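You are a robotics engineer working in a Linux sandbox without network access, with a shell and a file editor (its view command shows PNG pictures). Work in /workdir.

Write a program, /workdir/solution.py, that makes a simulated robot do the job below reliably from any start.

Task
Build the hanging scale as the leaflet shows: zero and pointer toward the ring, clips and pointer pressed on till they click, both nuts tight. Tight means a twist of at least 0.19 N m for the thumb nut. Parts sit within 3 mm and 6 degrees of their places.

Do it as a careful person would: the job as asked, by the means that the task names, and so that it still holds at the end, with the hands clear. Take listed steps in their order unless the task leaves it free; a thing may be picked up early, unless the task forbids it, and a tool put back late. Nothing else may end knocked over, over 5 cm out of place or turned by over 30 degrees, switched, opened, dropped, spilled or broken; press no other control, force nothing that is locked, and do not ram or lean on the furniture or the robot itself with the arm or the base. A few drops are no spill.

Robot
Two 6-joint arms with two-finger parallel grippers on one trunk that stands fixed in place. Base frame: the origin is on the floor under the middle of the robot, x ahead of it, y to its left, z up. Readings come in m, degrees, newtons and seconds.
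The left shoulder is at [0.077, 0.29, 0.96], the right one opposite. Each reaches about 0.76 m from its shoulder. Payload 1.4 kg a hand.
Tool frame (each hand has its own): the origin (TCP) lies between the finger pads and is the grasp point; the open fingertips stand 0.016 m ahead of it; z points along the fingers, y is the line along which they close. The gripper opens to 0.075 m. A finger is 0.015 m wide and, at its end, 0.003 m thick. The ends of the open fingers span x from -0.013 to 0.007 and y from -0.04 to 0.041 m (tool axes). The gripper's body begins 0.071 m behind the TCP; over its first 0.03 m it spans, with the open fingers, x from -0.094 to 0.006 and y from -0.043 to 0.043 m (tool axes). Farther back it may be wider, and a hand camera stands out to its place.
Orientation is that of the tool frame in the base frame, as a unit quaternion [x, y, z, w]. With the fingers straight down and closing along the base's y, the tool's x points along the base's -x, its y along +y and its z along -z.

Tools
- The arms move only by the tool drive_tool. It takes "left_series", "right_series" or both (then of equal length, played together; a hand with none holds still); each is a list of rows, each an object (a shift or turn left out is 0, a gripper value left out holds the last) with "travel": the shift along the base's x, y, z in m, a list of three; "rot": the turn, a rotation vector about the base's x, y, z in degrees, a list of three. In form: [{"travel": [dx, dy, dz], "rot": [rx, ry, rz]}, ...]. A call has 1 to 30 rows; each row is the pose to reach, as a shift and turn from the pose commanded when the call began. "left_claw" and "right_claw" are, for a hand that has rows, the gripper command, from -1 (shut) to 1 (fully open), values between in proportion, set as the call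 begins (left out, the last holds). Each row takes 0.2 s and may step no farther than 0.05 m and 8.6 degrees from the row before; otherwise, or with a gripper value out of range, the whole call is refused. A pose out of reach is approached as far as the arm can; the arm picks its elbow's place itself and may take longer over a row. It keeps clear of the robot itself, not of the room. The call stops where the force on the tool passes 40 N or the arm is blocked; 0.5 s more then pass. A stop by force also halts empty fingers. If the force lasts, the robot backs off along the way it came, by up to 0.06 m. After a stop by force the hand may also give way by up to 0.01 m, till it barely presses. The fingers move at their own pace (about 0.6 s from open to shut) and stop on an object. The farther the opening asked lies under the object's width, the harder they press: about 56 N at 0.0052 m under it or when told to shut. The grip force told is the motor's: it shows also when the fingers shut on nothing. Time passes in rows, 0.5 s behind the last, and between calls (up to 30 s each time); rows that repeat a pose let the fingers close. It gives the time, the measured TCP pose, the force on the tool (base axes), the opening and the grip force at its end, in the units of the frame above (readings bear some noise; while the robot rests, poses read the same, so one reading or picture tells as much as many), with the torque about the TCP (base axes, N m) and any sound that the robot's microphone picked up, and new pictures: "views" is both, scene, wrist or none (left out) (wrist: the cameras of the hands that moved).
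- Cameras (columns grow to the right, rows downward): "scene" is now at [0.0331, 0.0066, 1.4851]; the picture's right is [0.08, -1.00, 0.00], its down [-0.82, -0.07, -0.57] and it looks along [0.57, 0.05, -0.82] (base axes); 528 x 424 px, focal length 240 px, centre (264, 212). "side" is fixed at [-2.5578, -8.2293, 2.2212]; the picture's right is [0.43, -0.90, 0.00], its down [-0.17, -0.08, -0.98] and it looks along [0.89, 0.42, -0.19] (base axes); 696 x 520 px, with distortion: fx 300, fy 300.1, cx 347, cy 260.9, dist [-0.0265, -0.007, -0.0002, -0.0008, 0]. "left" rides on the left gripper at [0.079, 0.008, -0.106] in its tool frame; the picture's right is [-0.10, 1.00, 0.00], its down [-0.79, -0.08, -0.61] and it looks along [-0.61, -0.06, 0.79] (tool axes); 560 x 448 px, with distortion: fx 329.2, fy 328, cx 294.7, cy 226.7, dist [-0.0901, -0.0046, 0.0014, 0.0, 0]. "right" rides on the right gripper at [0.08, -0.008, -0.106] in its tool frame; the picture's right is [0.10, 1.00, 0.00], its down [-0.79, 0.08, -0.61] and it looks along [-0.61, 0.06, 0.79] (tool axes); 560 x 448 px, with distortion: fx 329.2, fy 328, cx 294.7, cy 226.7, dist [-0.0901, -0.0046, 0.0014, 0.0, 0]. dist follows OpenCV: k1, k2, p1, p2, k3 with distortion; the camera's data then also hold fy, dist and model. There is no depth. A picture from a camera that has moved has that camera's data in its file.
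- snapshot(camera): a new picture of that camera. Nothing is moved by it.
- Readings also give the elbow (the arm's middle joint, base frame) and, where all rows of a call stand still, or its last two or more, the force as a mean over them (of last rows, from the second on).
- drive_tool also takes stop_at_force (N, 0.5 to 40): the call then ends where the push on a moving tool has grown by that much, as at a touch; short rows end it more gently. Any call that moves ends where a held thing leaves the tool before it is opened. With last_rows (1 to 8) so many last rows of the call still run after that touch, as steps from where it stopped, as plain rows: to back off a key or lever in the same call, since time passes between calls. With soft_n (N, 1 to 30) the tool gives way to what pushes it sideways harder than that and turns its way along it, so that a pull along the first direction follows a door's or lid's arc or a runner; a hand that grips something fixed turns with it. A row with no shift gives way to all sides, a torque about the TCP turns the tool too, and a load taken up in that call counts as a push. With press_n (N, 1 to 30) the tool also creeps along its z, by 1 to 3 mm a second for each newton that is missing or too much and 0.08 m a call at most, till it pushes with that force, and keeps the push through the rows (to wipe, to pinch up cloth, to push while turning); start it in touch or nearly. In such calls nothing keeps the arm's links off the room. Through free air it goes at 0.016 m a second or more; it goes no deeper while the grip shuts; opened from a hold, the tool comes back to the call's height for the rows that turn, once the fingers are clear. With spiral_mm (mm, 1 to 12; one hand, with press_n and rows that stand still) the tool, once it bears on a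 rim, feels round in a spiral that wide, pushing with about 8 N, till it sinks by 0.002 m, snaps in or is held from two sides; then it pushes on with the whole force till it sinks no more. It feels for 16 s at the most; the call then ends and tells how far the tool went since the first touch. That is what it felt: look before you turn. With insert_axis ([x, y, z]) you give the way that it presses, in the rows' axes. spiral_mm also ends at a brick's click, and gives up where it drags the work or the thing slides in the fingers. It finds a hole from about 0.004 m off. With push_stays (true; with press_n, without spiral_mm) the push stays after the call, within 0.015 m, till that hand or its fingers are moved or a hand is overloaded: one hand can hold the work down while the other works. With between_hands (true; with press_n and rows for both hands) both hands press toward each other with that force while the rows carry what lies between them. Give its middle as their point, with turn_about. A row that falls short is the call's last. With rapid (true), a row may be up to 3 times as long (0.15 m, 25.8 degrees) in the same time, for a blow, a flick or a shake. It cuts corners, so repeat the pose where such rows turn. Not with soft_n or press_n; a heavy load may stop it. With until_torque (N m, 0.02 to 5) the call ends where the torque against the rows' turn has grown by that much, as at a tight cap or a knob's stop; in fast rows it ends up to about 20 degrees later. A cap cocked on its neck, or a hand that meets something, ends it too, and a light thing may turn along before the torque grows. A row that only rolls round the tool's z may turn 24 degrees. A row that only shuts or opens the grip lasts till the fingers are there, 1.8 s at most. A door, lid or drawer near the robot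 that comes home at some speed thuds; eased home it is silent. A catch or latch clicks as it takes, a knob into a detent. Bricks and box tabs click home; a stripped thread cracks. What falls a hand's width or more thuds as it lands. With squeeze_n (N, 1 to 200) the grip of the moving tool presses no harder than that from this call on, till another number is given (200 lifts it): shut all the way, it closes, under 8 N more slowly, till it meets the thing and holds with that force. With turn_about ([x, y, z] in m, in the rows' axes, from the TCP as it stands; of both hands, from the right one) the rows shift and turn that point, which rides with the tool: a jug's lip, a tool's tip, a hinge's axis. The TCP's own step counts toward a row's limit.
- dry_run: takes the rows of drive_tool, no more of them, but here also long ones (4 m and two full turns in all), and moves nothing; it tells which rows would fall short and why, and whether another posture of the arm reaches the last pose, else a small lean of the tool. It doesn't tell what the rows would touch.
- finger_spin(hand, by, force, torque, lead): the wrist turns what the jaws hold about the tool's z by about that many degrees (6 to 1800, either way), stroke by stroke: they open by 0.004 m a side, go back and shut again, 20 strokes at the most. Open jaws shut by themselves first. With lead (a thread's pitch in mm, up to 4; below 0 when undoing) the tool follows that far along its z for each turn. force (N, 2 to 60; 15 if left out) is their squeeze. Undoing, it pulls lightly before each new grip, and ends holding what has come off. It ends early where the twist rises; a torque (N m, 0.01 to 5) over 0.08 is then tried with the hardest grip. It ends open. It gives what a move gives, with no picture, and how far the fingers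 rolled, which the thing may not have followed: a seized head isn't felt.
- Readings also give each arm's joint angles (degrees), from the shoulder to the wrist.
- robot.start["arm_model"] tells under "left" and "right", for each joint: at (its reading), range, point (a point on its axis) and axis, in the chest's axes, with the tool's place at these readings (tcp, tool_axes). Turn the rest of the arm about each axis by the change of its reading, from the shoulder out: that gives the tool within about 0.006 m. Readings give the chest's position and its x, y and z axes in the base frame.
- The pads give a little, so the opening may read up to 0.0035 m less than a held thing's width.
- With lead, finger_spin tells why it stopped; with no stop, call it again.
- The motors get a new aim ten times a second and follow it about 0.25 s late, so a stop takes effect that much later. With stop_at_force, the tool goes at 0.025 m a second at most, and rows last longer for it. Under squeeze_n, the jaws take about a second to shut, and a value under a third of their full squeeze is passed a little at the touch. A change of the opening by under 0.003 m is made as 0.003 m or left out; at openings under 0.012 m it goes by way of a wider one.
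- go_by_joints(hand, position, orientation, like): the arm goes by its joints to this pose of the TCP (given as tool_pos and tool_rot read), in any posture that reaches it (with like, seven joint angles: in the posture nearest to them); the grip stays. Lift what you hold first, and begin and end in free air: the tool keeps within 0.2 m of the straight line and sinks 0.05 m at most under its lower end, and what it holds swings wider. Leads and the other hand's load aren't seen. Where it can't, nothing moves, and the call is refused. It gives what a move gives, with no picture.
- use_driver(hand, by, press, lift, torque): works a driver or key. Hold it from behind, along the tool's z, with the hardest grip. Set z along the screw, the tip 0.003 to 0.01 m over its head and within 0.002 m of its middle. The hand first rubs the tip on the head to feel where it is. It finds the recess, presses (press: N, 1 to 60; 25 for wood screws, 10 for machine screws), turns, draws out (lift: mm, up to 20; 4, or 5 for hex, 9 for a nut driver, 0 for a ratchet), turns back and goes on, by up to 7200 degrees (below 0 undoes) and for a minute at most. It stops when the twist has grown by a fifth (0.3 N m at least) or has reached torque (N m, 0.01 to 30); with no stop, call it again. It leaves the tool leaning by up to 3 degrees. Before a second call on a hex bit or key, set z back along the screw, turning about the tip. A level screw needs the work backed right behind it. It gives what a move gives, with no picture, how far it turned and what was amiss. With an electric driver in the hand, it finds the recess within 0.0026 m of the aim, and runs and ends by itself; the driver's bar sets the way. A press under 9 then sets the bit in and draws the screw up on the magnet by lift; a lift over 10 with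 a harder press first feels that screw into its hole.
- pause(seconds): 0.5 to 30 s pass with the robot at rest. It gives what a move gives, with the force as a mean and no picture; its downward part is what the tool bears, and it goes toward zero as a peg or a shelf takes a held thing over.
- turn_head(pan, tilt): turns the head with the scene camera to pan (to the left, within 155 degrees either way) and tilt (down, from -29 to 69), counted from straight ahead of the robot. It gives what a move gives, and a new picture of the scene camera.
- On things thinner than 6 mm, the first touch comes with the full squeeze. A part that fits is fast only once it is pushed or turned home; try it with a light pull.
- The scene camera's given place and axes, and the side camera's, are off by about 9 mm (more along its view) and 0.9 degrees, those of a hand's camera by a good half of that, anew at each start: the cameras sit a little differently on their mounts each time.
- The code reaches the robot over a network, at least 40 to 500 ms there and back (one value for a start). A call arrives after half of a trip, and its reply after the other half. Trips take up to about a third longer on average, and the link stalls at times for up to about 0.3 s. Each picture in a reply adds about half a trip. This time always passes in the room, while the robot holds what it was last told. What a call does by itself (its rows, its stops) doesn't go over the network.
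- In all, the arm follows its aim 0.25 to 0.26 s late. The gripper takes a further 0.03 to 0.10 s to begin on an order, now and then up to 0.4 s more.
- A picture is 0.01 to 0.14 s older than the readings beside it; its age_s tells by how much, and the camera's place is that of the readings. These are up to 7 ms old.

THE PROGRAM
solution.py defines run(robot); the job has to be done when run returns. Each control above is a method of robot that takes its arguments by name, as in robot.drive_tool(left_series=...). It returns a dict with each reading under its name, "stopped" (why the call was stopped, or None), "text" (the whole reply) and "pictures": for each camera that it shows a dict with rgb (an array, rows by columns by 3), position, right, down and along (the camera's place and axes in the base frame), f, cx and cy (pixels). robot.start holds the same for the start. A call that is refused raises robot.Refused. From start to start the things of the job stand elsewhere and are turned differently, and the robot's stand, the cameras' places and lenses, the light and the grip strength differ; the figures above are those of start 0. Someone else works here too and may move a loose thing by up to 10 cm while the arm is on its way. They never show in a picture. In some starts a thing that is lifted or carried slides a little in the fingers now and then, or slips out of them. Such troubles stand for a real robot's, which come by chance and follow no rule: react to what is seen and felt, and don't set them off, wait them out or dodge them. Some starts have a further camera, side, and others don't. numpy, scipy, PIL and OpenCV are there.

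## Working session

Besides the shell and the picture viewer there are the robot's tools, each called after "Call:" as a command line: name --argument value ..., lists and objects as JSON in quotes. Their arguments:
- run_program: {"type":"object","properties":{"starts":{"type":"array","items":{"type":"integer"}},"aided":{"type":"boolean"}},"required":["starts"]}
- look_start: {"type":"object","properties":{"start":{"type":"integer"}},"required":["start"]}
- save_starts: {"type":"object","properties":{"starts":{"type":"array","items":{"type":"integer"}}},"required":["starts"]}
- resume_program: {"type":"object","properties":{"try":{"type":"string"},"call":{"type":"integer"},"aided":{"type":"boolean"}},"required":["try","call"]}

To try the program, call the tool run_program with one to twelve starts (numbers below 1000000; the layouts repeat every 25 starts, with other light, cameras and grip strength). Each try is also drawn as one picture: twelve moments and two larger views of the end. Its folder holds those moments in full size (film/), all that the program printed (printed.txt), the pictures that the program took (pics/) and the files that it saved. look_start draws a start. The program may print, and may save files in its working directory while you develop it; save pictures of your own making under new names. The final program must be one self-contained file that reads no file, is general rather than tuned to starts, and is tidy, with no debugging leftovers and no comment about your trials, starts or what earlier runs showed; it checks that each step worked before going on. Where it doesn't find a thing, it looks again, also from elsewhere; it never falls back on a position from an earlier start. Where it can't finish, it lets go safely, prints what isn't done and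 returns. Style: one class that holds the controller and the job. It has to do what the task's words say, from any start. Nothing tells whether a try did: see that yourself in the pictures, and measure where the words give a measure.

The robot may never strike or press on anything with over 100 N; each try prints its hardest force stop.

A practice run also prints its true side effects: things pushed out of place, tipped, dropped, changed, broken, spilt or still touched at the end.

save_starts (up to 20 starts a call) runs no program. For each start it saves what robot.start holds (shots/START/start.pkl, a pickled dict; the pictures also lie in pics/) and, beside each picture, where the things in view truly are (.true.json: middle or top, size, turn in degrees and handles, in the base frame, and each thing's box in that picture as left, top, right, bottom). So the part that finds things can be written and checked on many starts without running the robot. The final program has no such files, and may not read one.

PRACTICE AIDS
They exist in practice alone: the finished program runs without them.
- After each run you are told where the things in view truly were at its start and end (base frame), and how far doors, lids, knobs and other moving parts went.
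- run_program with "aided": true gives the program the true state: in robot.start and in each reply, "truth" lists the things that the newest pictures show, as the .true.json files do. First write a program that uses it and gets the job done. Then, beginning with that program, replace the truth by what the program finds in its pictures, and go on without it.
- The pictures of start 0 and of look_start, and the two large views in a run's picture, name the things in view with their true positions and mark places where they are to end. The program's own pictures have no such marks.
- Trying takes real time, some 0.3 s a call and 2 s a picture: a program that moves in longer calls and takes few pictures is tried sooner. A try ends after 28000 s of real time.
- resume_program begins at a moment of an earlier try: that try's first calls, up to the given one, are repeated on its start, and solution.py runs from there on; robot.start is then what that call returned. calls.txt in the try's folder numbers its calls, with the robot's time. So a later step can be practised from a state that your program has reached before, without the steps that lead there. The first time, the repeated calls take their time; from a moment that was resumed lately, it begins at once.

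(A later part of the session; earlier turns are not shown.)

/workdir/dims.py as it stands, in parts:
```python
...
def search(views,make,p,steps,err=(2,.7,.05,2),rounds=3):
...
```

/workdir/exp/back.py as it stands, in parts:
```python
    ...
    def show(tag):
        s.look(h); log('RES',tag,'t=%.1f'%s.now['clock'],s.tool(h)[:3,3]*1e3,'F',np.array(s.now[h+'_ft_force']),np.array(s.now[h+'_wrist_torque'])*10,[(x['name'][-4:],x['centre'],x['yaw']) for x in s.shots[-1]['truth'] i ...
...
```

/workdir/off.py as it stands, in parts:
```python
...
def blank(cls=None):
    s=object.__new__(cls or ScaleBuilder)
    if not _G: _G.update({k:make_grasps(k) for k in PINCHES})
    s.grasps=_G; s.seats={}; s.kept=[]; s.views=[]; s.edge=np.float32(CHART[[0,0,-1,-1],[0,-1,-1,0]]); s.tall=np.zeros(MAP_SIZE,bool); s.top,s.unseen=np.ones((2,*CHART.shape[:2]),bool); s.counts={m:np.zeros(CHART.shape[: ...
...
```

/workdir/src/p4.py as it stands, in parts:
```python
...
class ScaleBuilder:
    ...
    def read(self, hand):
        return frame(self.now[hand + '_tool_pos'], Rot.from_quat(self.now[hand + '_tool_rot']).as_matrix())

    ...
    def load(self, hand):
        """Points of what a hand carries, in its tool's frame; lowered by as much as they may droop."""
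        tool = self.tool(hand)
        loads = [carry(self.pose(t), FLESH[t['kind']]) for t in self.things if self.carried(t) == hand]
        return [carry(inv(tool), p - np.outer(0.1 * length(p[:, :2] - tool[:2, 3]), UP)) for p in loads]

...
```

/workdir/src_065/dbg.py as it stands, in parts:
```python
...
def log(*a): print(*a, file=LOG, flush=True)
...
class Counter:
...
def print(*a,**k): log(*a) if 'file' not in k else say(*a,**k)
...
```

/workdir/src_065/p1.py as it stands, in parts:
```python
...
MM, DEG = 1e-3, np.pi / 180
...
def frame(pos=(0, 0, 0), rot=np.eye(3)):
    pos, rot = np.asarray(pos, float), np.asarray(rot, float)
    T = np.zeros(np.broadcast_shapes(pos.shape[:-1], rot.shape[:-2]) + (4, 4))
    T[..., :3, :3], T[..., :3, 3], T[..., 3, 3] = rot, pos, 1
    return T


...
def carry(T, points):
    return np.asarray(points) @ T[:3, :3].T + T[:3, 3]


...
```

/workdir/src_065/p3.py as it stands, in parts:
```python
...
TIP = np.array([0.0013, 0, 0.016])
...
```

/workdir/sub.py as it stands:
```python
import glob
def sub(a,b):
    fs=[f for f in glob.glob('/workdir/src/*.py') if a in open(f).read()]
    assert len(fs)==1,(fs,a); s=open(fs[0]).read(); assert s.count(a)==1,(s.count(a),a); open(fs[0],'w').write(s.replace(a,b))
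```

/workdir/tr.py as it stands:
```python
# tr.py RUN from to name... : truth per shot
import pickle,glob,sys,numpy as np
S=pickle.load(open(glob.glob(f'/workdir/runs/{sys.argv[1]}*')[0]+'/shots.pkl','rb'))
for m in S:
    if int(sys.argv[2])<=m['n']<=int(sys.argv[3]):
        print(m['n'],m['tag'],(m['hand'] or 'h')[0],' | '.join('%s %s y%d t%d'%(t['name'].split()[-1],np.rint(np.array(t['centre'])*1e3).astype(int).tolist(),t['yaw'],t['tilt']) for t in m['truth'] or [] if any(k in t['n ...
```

View /workdir/v/a.png

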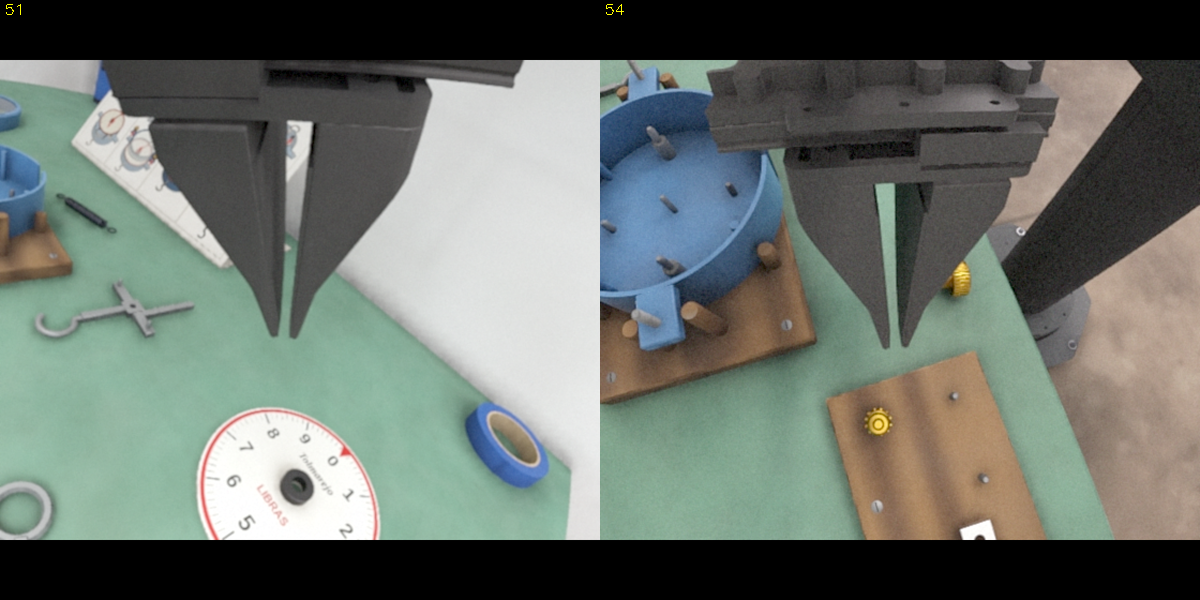

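```bash
cd /workdir; export OMP_NUM_THREADS=1 OPENBLAS_NUM_THREADS=1; cat > e.py <<'EOF'
from sub import sub
sub("PEG = np.array([105, -27, 8]) * MM","PEG = np.array([105, 27, 8]) * MM")
sub('''with its outer pin under the pinion if that stands there: its ends seldom both show."""''','''and places it by the pinion if that stands on its pin: its ends seldom both show."""''')
sub("board['T'] = board['T'] @ frame(miss * (1, 0, 0))","board['T'] = board['T'] @ frame(miss * (1, 1, 0))")
sub("np.cos(2.5 * DEG)","np.cos(1.7 * DEG)")
EOF
python e.py; python build.py exp/full.py; cat > tk.py <<'EOF'
exec(open('/workdir/off.py').read())
import re,collections
s=blank(); ok=collections.Counter(); bad=collections.defaultdict(list); G=collections.defaultdict(lambda:[0,0])
for d in sorted(sum([glob.glob(f'runs/{r}*') for r in sys.argv[1:]],[])):
    L=open(d+'/log.txt').read()
    for m in re.finditer(r'<route \S+ (\w+) (\d+) tilt (\d+)[^\n]*\n> take ([\w ]+) \[call (\d+)\]\n(.*?)(< take (\w+)|Trying again[^\n]*)',L,re.S):
        k,g=m[4],int(m[2]); w=re.search(r'grip w ([\d.]+)',m[6]); lo=re.search(r'lower left (\S+)',m[6])
        if d[-3:] in('166','184') and int(m[5])>300: continue
        G[k,g][m[8]!='True']+=1
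        if m[8]=='True': ok[k]+=1
        else: bad[k].append('%s#%s g%d %s'%(d[-3:],m[5],g,'M' if m[8] is None else 'early' if not lo else 'high' if float(lo[1])>3.5 else 'w%+.0f'%(float(w[1])-1e3*s.grasps[k]['width'][g])))
for k in ok: print(k,ok[k],len(bad[k]),'; '.join(bad[k]))
for (k,g),n in sorted(G.items()):
    if k in('hanger','hook bar') and n[1]: T=s.grasps[k]['tool'][g]; print(k,g,n,(carry(T,TIP)*1e3).round(1),T[:3,0].round(2))
EOF
python tk.py 063 064 065; sed -n '/^def gripper_points/,/^def make_grasps/p' src/p3.py
```

```text
hanger 47 28 140#265 g44 w+7; 140#279 g44 w+7; 141#212 g44 w+7; 141#226 g44 w+7; 141#240 g44 w+7; 143#185 g57 w+7; 152#217 g44 w+7; 152#229 g44 w+7; 152#240 g44 w+7; 157#196 g44 w+7; 157#209 g44 w+7; 157#223 g44 w+7; 159#194 g44 w+7; 159#208 g44 w+7; 159#222 g44 w+7; 169#211 g24 w+7; 164#190 g47 w+7; 164#203 g62 w+7; 164#293 g44 w+7; 164#306 g44 w+7; 164#318 g44 w+7; 166#198 g44 w+7; 166#210 g44 w+7; 166#223 g44 w+7; 177#242 g24 w+7; 184#222 g44 w+7; 184#236 g44 w+7; 184#249 g44 w+7
case 37 5 152#122 g193 high; 169#112 g214 high; 177#130 g246 early; 177#135 g259 early; 177#141 g246 early
hook bar 66 10 140#216 g97 M; 149#142 g89 early; 152#168 g189 high; 156#173 g9 w-1; 156#190 g50 early; 156#192 g9 w-1; 169#161 g48 early; 169#184 g97 early; 172#190 g84 w-1; 170#181 g188 early
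spring 116 6 137#358 g34 early; 137#364 g34 early; 137#377 g34 early; 141#84 g34 early; 149#68 g31 M; 171#248 g31 early
pinion 40 0 
bridge 41 5 146#346 g39 early; 167#329 g53 M; 170#381 g51 early; 171#330 g40 early; 173#350 g52 early
clip 96 6 143#405 g13 early; 143#409 g37 early; 148#364 g139 early; 154#413 g78 early; 163#429 g24 M; 163#447 g24 early
dial 66 2 151#395 g58 early; 167#426 g67 M
pointer 40 2 138#597 g110 w-1; 157#577 g187 early
cover 49 47 138#643 g21 high; 138#657 g43 w-24; 138#671 g43 w-24; 138#684 g21 high; 138#697 g21 w-1; 139#790 g20 high; 139#802 g42 high; 139#815 g20 early; 139#832 g43 w-24; 139#846 g6 w-24; 139#859 g6 early; 140#717 g19 early; 140#721 g41 early; 140#723 g41 early; 140#727 g19 early; 140#729 g41 early; 140#734 g38 early; 140#756 g38 early; 148#605 g43 early; 148#607 g18 early; 148#609 g21 early; 148#611 g40 early; 148#613 g43 early; 148#615 g40 early; 148#617 g21 early; 148#619 g18 early; 148#621 g21 early; 148#623 g18 early; 148#625 g43 early; 148#627 g40 early; 148#629 g43 early; 148#631 g40 early; 148#633 g21 early; 150#599 g41 high; 150#612 g19 w-24; 150#626 g19 early; 150#628 g58 w-24; 156#610 g18 early; 169#681 g6 early; 169#711 g17 M; 172#754 g17 M; 181#591 g18 early; 181#596 g40 early; 181#600 g18 early; 181#604 g40 early; 181#608 g18 early; 181#612 g40 early
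nut 118 10 138#1104 g29 early; 138#1154 g21 M; 141#843 g42 high; 143#1153 g21 high; 146#629 g21 early; 167#573 g22 M; 172#112 g37 high; 163#1106 g13 early; 173#933 g38 early; 184#72 g33 high
hanger 24 [4, 2] [-21.   0.   1.] [-1.  0. -0.]
hanger 44 [0, 23] [-16.7   0.    1.7] [-1.   0.  -0.1]
hanger 47 [0, 1] [-15.8   0.    3.7] [-0.9  0.  -0.5]
hanger 57 [19, 1] [-17.6   0.    2.4] [ 1.  -0.  -0.3]
hanger 62 [0, 1] [18.5  0.   4.3] [-0.8  0.  -0.6]
hook bar 9 [2, 2] [-23.1   0.    5.1] [-0.6  0.  -0.8]
hook bar 48 [1, 1] [-15.5   0.    4.3] [-0.8  0.  -0.6]
hook bar 50 [0, 1] [-15.1   0.    5.1] [-0.6  0.  -0.8]
hook bar 84 [1, 1] [23.2  0.   4.8] [ 0.7 -0.  -0.7]
hook bar 89 [4, 1] [12.4 16.8  3.7] [-0.   0.9 -0.5]
hook bar 97 [20, 2] [12.4 18.   1. ] [-0. -1. -0.]
hook bar 188 [6, 1] [  0.  -16.8   3.7] [-0.  -0.9 -0.5]
hook bar 189 [6, 1] [  0.  -16.5   4.3] [-0.  -0.8 -0.6]
def gripper_points(opening, margin=17):
    """Points on the fingers, the hand's camera and the wrist, and on the gripper's body with a margin of so many mm ahead of it."""
    half, parts = opening / MM / 2, []
    for z in (16, 12, 7, 1, -5, -11, -18, -25, -33, -42, -52):
        back, thick = [np.interp(-z, -FINGER[:, 0], FINGER[:, k]) for k in (1, 2)]
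        parts += [crate(back, 6.7, k * half, k * (half + thick), z, z, 5.5 if z > -20 else 8) for k in (1, -1)]
    wide = max(47, half + 29)
    camera = carry(frame((79, 0, -106)) @ turn('y', -37.6), crate(-14, 14, -23, 23, 2, -27, 14))
    parts += [crate(-97, 10, -wide, wide, margin - 71, -100, 16), camera, crate(10, 62, -8, 8, -100, -100, 14), crate(-95, 8, -60, 60, -135, -200, 40)]
    return np.vstack(parts) * MM


# ---------------------------------------------------------------- heights over the bench

CELL, MAP_CORNER, MAP_SIZE = 1.5 * MM, np.array([-0.2, -0.95]), (900, 1270)


def disc(radius):
    return cv2.getStructuringElement(cv2.MORPH_ELLIPSE, (2 * radius + 1,) * 2)


def height_map(bodies, floor):
    H = np.full(MAP_SIZE, floor, np.float32)
    for block in sorted((carry(T, b) for solids, T in bodies for s in solids for b in s['blocks']), key=lambda b: b[:, 2].max()):
        outline = cv2.convexHull(np.rint((block[:, :2] - MAP_CORNER)[:, ::-1] / CELL * 8).astype(np.int32))
        cv2.fillConvexPoly(H, outline, float(max(block[:, 2].max(), floor)), shift=3)
    return H


def cells(xy):
    ij = ((xy - MAP_CORNER.astype(xy.dtype)) / xy.dtype.type(CELL) + 0.5).astype(np.int32)
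    return np.clip(ij[..., 0], 0, MAP_SIZE[0] - 1), np.clip(ij[..., 1], 0, MAP_SIZE[1] - 1)


def square(points):
    """Where points lie on the coarser chart of the bench."""
    return tuple(index // 4 for index in cells(points[..., :2]))


def clearance(H, poses, points):
    """For each pose, the least height of its points over a height map."""
    out, points = np.empty(len(poses)), np.c_[points, np.ones(len(points))].astype(np.float32)
    for i in range(0, len(poses), 500):
        p = points @ np.swapaxes(poses[i:i + 500, :3], 1, 2).astype(np.float32)
        out[i:i + 500] = (p[..., 2] - H[cells(p[..., :2])]).min(1)
    return out


def make_grasps(kind):
```

```bash
cd /workdir; export OMP_NUM_THREADS=1 OPENBLAS_NUM_THREADS=1; cat > e.py <<'EOF'
from sub import sub
sub("BAR = [(x, 0, 3.5, 90, 10, 2.5, abs(x) / 20) for x in (-25, -21, -17, 17, 21, 25)]","BAR = [(x, 0, 3.5, 90, 10, 2.5, abs(x) / 24) for x in (-27, -23, 23, 27)]")
EOF
python e.py; awk '/fit_part cover/{f=1} /> cap/{f=0} f' runs/065_start181/log.txt | grep -v "^> route" | cut -c1-125 | head -32;  awk '/fit_part cover/{f=1} /> cap/{f=0} f' runs/065_start170/log.txt | grep -v "^> route" | cut -c1-125 | head -22; python tr.py 065_start170 567 590 cover
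```

```text
> fit_part cover 0 [call 591]
<route 4.5 left 18 tilt 31 from [791.9 409.1 740.1] h20.1 t0.5 to None cpu 0.0
<route 4.5 left 18 tilt 31 from [791.9 409.1 740.1] h20.1 t0.5 to None cpu 0.0
> take cover [call 591]
  see #594 l cover 0.36 260 [ 0.5  2.1  3.2  0.2 -0.8  0.5]
> seek cover [call 594]
  see #596 l case 0.0 0 [-0. -0. -0.  0.  0. -0.]
  see #596 l case 0.0 0 [-0. -0. -0.  0.  0. -0.]
  see #596 l case 0.0 0 [-0. -0. -0. -0. -0.  5.]
  see #596 l case 0.0 0 [-0. -0. -0.  0.  0. -5.]
  see #596 l case 0.0 0 [-0.  -0.  -0.  -0.  -0.1 10. ]
  see #596 l case 0.0 0 [ -0.   -0.   -0.    0.    0.1 -10. ]
add cover [786.3 407.4 756.6] h20.0 t0.5 #596
< take False
<route 4.1 left 40 tilt 30 from [786.4 407.5 741.6] h-160.0 t0.5 to None cpu 0.0
> take cover [call 596]
  see #598 l cover 0.37 254 [ 5.   0.6  2.9  0.1 -1.   0.4]
> seek cover [call 598]
  see #600 l case 0.0 0 [-0. -0. -0. -0.  0. -0.]
  see #600 l case 0.0 0 [-0. -0. -0. -0.  0. -0.]
  see #600 l case 0.0 0 [-0. -0. -0. -0. -0.  5.]
  see #600 l case 0.0 0 [-0. -0. -0.  0.  0. -5.]
  see #600 l case 0.0 0 [-0.  -0.  -0.  -0.  -0.1 10. ]
  see #600 l case 0.0 0 [ -0.   -0.   -0.    0.    0.1 -10. ]
add cover [786.4 406.7 756.4] h19.8 t0.5 #600
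< take False
<route 6.1 left 18 tilt 30 from [786.5 406.8 741.4] h19.8 t0.5 to None cpu 0.0
> take cover [call 600]
  see #602 l cover 0.36 251 [ 5.   1.1  3.   0.1 -1.   0.4]
> seek cover [call 602]
  see #604 l case 0.0 0 [ 0. -0. -0. -0. -0.  0.]
  see #604 l case 0.0 0 [ 0. -0. -0. -0. -0.  0.]
> fit_part cover 0 [call 554]
<route 4.0 left 17 tilt 22 from [703.6 388.2 741.5] h37.6 t0.6 to None cpu 0.0
<route 4.0 left 17 tilt 22 from [703.6 388.2 741.5] h37.6 t0.6 to None cpu 0.0
> take cover [call 554]
  see #557 l cover 0.78 499 [-0.3 -1.5 -1.8 -0.1 -0.5 -0. ]
  see #560 l cover 0.72 386 [-0.3 -1.6 -1.1  0.2  0.3  0.1]
  lower left -0.9 Fz 9.2
  grip w 23.6
  see #567 l cover 0.71 293 [ 0.5  0.1 -0.1  0.1 -0.4 -0.1]
  see #567 l cover 0.7 297 [ 1.3  1.1 -1.7 -0.1  0.3  0.1]
  see #567 l cover 0.7 291 [ 1.   1.1 -2.2 -0.1  0.7  0.2]
  see #567 l cover 0.38 159 [ 1.   0.8  3.5  1.4 -2.1  0.1]
  see #567 l cover 0.35 158 [ 0.5  0.5 -6.3 -2.5  2.4  0.2]
  see #567 l cover 0.33 110 [ 0.8  0.6  6.7  1.5 -3.8  0.1]
< take True
> fit_part cover 0 [call 581]
<route 2.6 left 39 tilt 22 from [645.9 300.9 741. ] h-179.9 t0.2 to None cpu 0.0
<route 2.6 left 39 tilt 22 from [645.9 300.9 741. ] h-179.9 t0.2 to None cpu 0.0
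> take cover [call 581]
  see #583 l cover 0.79 514 [-0.4 -0.8 -3.2 -0.1  0.1 -0.1]
  see #585 l cover 0.73 364 [-0.2 -1.8 -0.3  0.3 -0.2  0. ]
  lower left -0.9 Fz 13.0
567 take l cover [703, 382, 779] y38 t1
570 cap l cover [498, 32, 842] y-95 t8
573 put l cover [635, 294, 772] y0 t1
579 put l cover [645, 298, 755] y0 t0
581 seek_case l cover [645, 298, 755] y0 t0
583 take l cover [645, 298, 755] y0 t0
585 take l cover [645, 298, 755] y0 t0
```

```bash
cd /workdir; for r in 170 171 173; do awk '/> cap/{f=1;n=0} f&&n++<14' runs/065_start$r/log.txt | grep -v "see.*cover" | cut -c1-150 | head -12; echo; done; python tr.py 065_start170 560 600 dial; python tr.py 065_start171 641 660 dial cover;  python tr.py 065_start173 640 660 dial cover
```

```text
> cap cover [call 567]
  note 568 left hand out of reach, approached as far as the arm can: row 24 (row 24: joint 4 at its end (1 is at the shoulder); short by 0.005 m and 3
  see #570 l case 0.72 511 [-1.3 -2.3 -0.8 -0.7 -0.2 -0.4]
Trying again: the cover is held the wrong way.
> empty_hands [call 570]
  call 571 drive_tool {'stop_at_force': 25} l [511.4 133.9 888.6] F [-9.   3.1 -3.2] w 23.6 55.4 
> put cover [call 571]
> cap cover [call 591]
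  note 592 left hand out of reach, approached as far as the arm can: row 24 (row 24: joint 4 at its end (1 is at the shoulder); short by 0.006 m and 3
  see #594 l case 0.82 438 [-2.9 -1.5  0.8 -0.4 -0.  -0.1]
Trying again: the cover is held the wrong way.
> empty_hands [call 594]

> cap cover [call 641]
  note 643 left hand out of reach, approached as far as the arm can: row 1 (row 1: joint 4 at its end (1 is at the shoulder); short by 0.006 m and 3.0
  see #644 l case 0.72 773 [ 5.  -3.6  2.6 -0.9 -0.9 -0.7]
Trying again: the cover is held the wrong way.
> empty_hands [call 644]
  call 645 drive_tool {'stop_at_force': 25} l [518.  134.2 964.8] F [ 7.3 -2.3 -1.7] w 23.6 57.1 left hand out of reach, approached as far as the arm 
> put cover [call 645]
> cap cover [call 668]
  see #670 l case 0.7 660 [ 3.6 -2.7  2.9 -0.6 -1.5  0. ]
  offset #670 [-7.4 38.5 59.  -1.9 -4.8  0.5] true [-9.  37.5 60.   0.   5. ]

> cap cover [call 642]
  note 643 left hand out of reach, approached as far as the arm can: row 21 (row 21: joint 4 at its end (1 is at the shoulder); short by 0.011 m and 3
  see #645 l case 0.7 497 [ 0.9 -3.8  1.2 -0.5  0.3 -1.5]
Trying again: the cover is held the wrong way.
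> empty_hands [call 645]
  call 646 drive_tool {'stop_at_force': 25} l [554.8 238.2 883.3] F [ 0.2 -0.8 -4.6] w 23.5 51.1 
> put cover [call 646]
> cap cover [call 670]
  see #672 r case 0.71 633 [-1.2  0.3 -0.9  0.2 -0.2  0.3]
  offset #672 [ 5.5 41.3 56.3 -0.7  2.1 -1.2] true [ 7.5 41.9 58.  -1.   2. ]

560 take l dial [380, 15, 787] y-136 t0
567 take l dial [380, 15, 787] y-136 t0
570 cap l dial [380, 15, 787] y-136 t0
573 put l dial [380, 15, 787] y-136 t0
579 put l dial [380, 15, 787] y-136 t0
581 seek_case l dial [380, 15, 787] y-136 t0
583 take l dial [380, 15, 787] y-136 t0
585 take l dial [380, 15, 787] y-136 t0
591 take l dial [380, 15, 787] y-136 t0
594 cap l dial [380, 15, 787] y-136 t0
597 put l dial [380, 15, 787] y-136 t0
641 take l dial [391, -59, 787] y-120 t0 | cover [725, 408, 780] y52 t1
644 cap l dial [391, -59, 787] y-120 t0 | cover [552, 38, 917] y-71 t18
647 put l dial [391, -59, 787] y-120 t0 | cover [630, 297, 768] y-1 t7
654 put l dial [391, -59, 787] y-120 t0 | cover [658, 300, 755] y0 t0
657 seek_case r dial [391, -59, 787] y-120 t0 | cover [658, 300, 755] y0 t0
660 take l dial [391, -59, 787] y-120 t0 | cover [658, 300, 755] y0 t0
642 take l dial [403, 12, 787] y-120 t0 | cover [719, 425, 787] y155 t1
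645 cap l dial [403, 12, 787] y-120 t0 | cover [571, 132, 847] y99 t2
648 put l dial [403, 12, 787] y-120 t0 | cover [439, -250, 772] y149 t2
657 put l dial [403, 12, 787] y-120 t0 | cover [447, -253, 755] y150 t0
659 seek_case l dial [403, 12, 787] y-120 t0 | cover [447, -253, 755] y150 t0
```

```bash
cd /workdir; cat runs/06[345]*/log.txt | grep -o "out of reach.\{0,110\}" | sed 's/row [0-9]*//g; s/short by.*//' | sort | uniq -c | sort -rn | head; python - <<'EOF'
import pickle,glob
d=pickle.load(open(glob.glob('/workdir/shots/*/start.pkl')[0],'rb')); print(d['arm_model']['left']['range'],d['arm_model']['right']['range'])
EOF
sed -n 1,48p src/p3.py; for f in runs/06[345]*/log.txt; do awk -v f=${f:5:12} '/^> /{t=$2" "$3} /out of reach/{print f,t,$2}' $f; done | awk '{print $2,$3}' | sort | uniq -c | sort -rn | head -20
```

```text
     62 out of reach, approached as far as the arm can:  (: joint 6 at its end (1 is at the shoulder); 
     24 out of reach, approached as far as the arm can:  (: joint 4 at its end (1 is at the shoulder); 
     13 out of reach, approached as far as the arm can:  (: the arm can't take that pose from this posture; 
[[-148.0, 173.0], [-88.0, 118.0], [0.0, 0.0], [2.0, 175.0], [-88.0, 88.0], [2.0, 178.0], [-118.0, 118.0]] [[-148.0, 173.0], [-88.0, 118.0], [0.0, 0.0], [2.0, 175.0], [-88.0, 88.0], [2.0, 178.0], [-118.0, 118.0]]

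# ---------------------------------------------------------------- the arm and its gripper

SHOULDER, UPPER, FORE, WRIST = 0.02, 0.264, 0.2523, 0.074
WRIST_CENTRE = np.array([-0.0437, 0, -0.1665])
BULK = np.array([(x, k * y, z) for x, y, z in ((105, 23, -115), (-97, 47, -54), (-95, 60, -200), (0, 40, 16)) for k in (1, -1)]) * MM
TIP = np.array([0.0013, 0, 0.016])
FINGER = np.array([(16, -4, 2.9), (7.3, -12.9, 4.3), (-9.6, -24.3, 7.2), (-52, -53, 24.6)])  # z, back edge, thickness
DOWN = turn('y', 180)
UP = np.array([0, 0, 1.0])


def arm_angles(root, T):
    """For tool poses: the arm's heading, the pitch of its three links, the wrist's swing and roll; and its stretch."""
    X, Z = T[..., :3, 0], T[..., :3, 2]
    W = T[..., :3, 3] + T[..., :3, :3] @ WRIST_CENTRE - root
    out = unit(W * (1, 1, 0))
    side = np.cross(UP, out)
    pitch = np.arctan2(Z[..., 2], (Z * out).sum(-1))
    cos, sin = np.cos(pitch), np.sin(pitch)
    axis = out * sin[..., None] - UP * cos[..., None]
    roll = np.arctan2((np.cross(axis, X) * Z).sum(-1), (axis * X).sum(-1))
    r, h = np.hypot(W[..., 0], W[..., 1]) - SHOULDER - WRIST * cos, W[..., 2] - WRIST * sin
    stretch, slope = np.hypot(r, h), np.arctan2(h, r)
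    upper = slope + np.arccos(np.clip((stretch ** 2 + UPPER ** 2 - FORE ** 2) / (2 * stretch * UPPER), -1, 1))
    fore = slope - np.arccos(np.clip((stretch ** 2 + FORE ** 2 - UPPER ** 2) / (2 * stretch * FORE), -1, 1))
    swing = np.arcsin(np.clip((Z * side).sum(-1), -1, 1))
    return np.stack([np.arctan2(W[..., 1], W[..., 0]), upper, fore, pitch, swing, roll], -1), stretch


def arm_pose(root, q):
    cos, sin = np.cos(q)[..., None], np.sin(q)[..., None]
    out = cos[..., 0, :] * (1, 0, 0) + sin[..., 0, :] * (0, 1, 0)
    upper, fore, link = [out * cos[..., k, :] + UP * sin[..., k, :] for k in (1, 2, 3)]
    side = np.cross(UP, out)
    Z, axis = link * cos[..., 4, :] + side * sin[..., 4, :], np.cross(side, link)
    X = axis * cos[..., 5, :] + np.cross(Z, axis) * sin[..., 5, :]
    R = np.stack([X, np.cross(Z, X), Z], -1)
    return frame(root + SHOULDER * out + UPPER * upper + FORE * fore + WRIST * link - R @ WRIST_CENTRE, R)


def slant(T, way):
    """The angle between a direction in a tool's frame and straight down."""
    return np.degrees(np.arccos(np.clip(-T[..., 2, :3] @ way, -1, 1)))


def finger_solids(hand, opening):
    half, k = opening / MM / 2, 1 if hand == 'left' else -1
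     60 tighten 1
     15 tighten 0
     10 cap cover
      5 take clip
      4 put case
      3 empty_hands [call
      1 put clip
      1 gauge nut
```

```bash
cd /workdir && wc -l src/*.py && grep -n "def " src/p4.py
```

```text
   123 src/dbg.py
     4 src/end.py
   384 src/p1.py
   235 src/p2.py
   133 src/p3.py
   324 src/p4.py
   252 src/p5.py
   264 src/p6.py
   367 src/p7.py
   356 src/p8.py
  2442 total
34:    def __init__(self, robot):
51:    def read(self, hand):
54:    def opening(self, hand):
57:    def angles(self, hand, reading):
60:    def corrected(self, hand, reading):
63:    def as_read(self, hand, T):
66:    def tool(self, hand):
69:    def add(self, kind, T):
73:    def all(self, kind):
77:    def case(self):
80:    def loose(self):
83:    def forget(self, thing):
86:    def pose(self, thing):
91:    def carried(self, thing):
94:    def terrain(self, without=(), caution=1):
105:    def call(self, name, **arguments):
110:    def strain(self, hand, T):
122:    def within_reach(self, hand, T):
130:    def drive(self, hand, path, opening=None, **options):
145:    def bear(self, hand, path, point, force):
153:    def straight(self, start, goal, step=0.025):
159:    def swing(self, hand, start, goal, step):
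168:    def slide_to(self, hand, goal, step=0.025, **options):
171:    def settle(self, hand, goal, close=0.5 * MM, tries=4):
180:    def load(self, hand):
186:    def travel(self, hand, goal, opening=None):
202:    def park(self, hand, lift=0):
208:    def make_way(self, hand):
213:    def look(self, hand):
221:    def camera(self, view):
224:    def scenery(self, view, without=()):
230:    def see(self, view, thing, errors, search=0, guess=None, near=None):
246:    def better(self, view, thing, found, guesses, errors, search, margin):
251:    def vantages(self, hand, target, distance):
260:    def look_at(self, hand, target, distance, unlike=(), novelty=1.5):
275:    def find_fingers(self, view):
288:    def mark_case(self, height):
292:    def note_case(self, view, found):
297:    def calibrate(self):
306:        def unpack(x):
314:        def misses(x):
```

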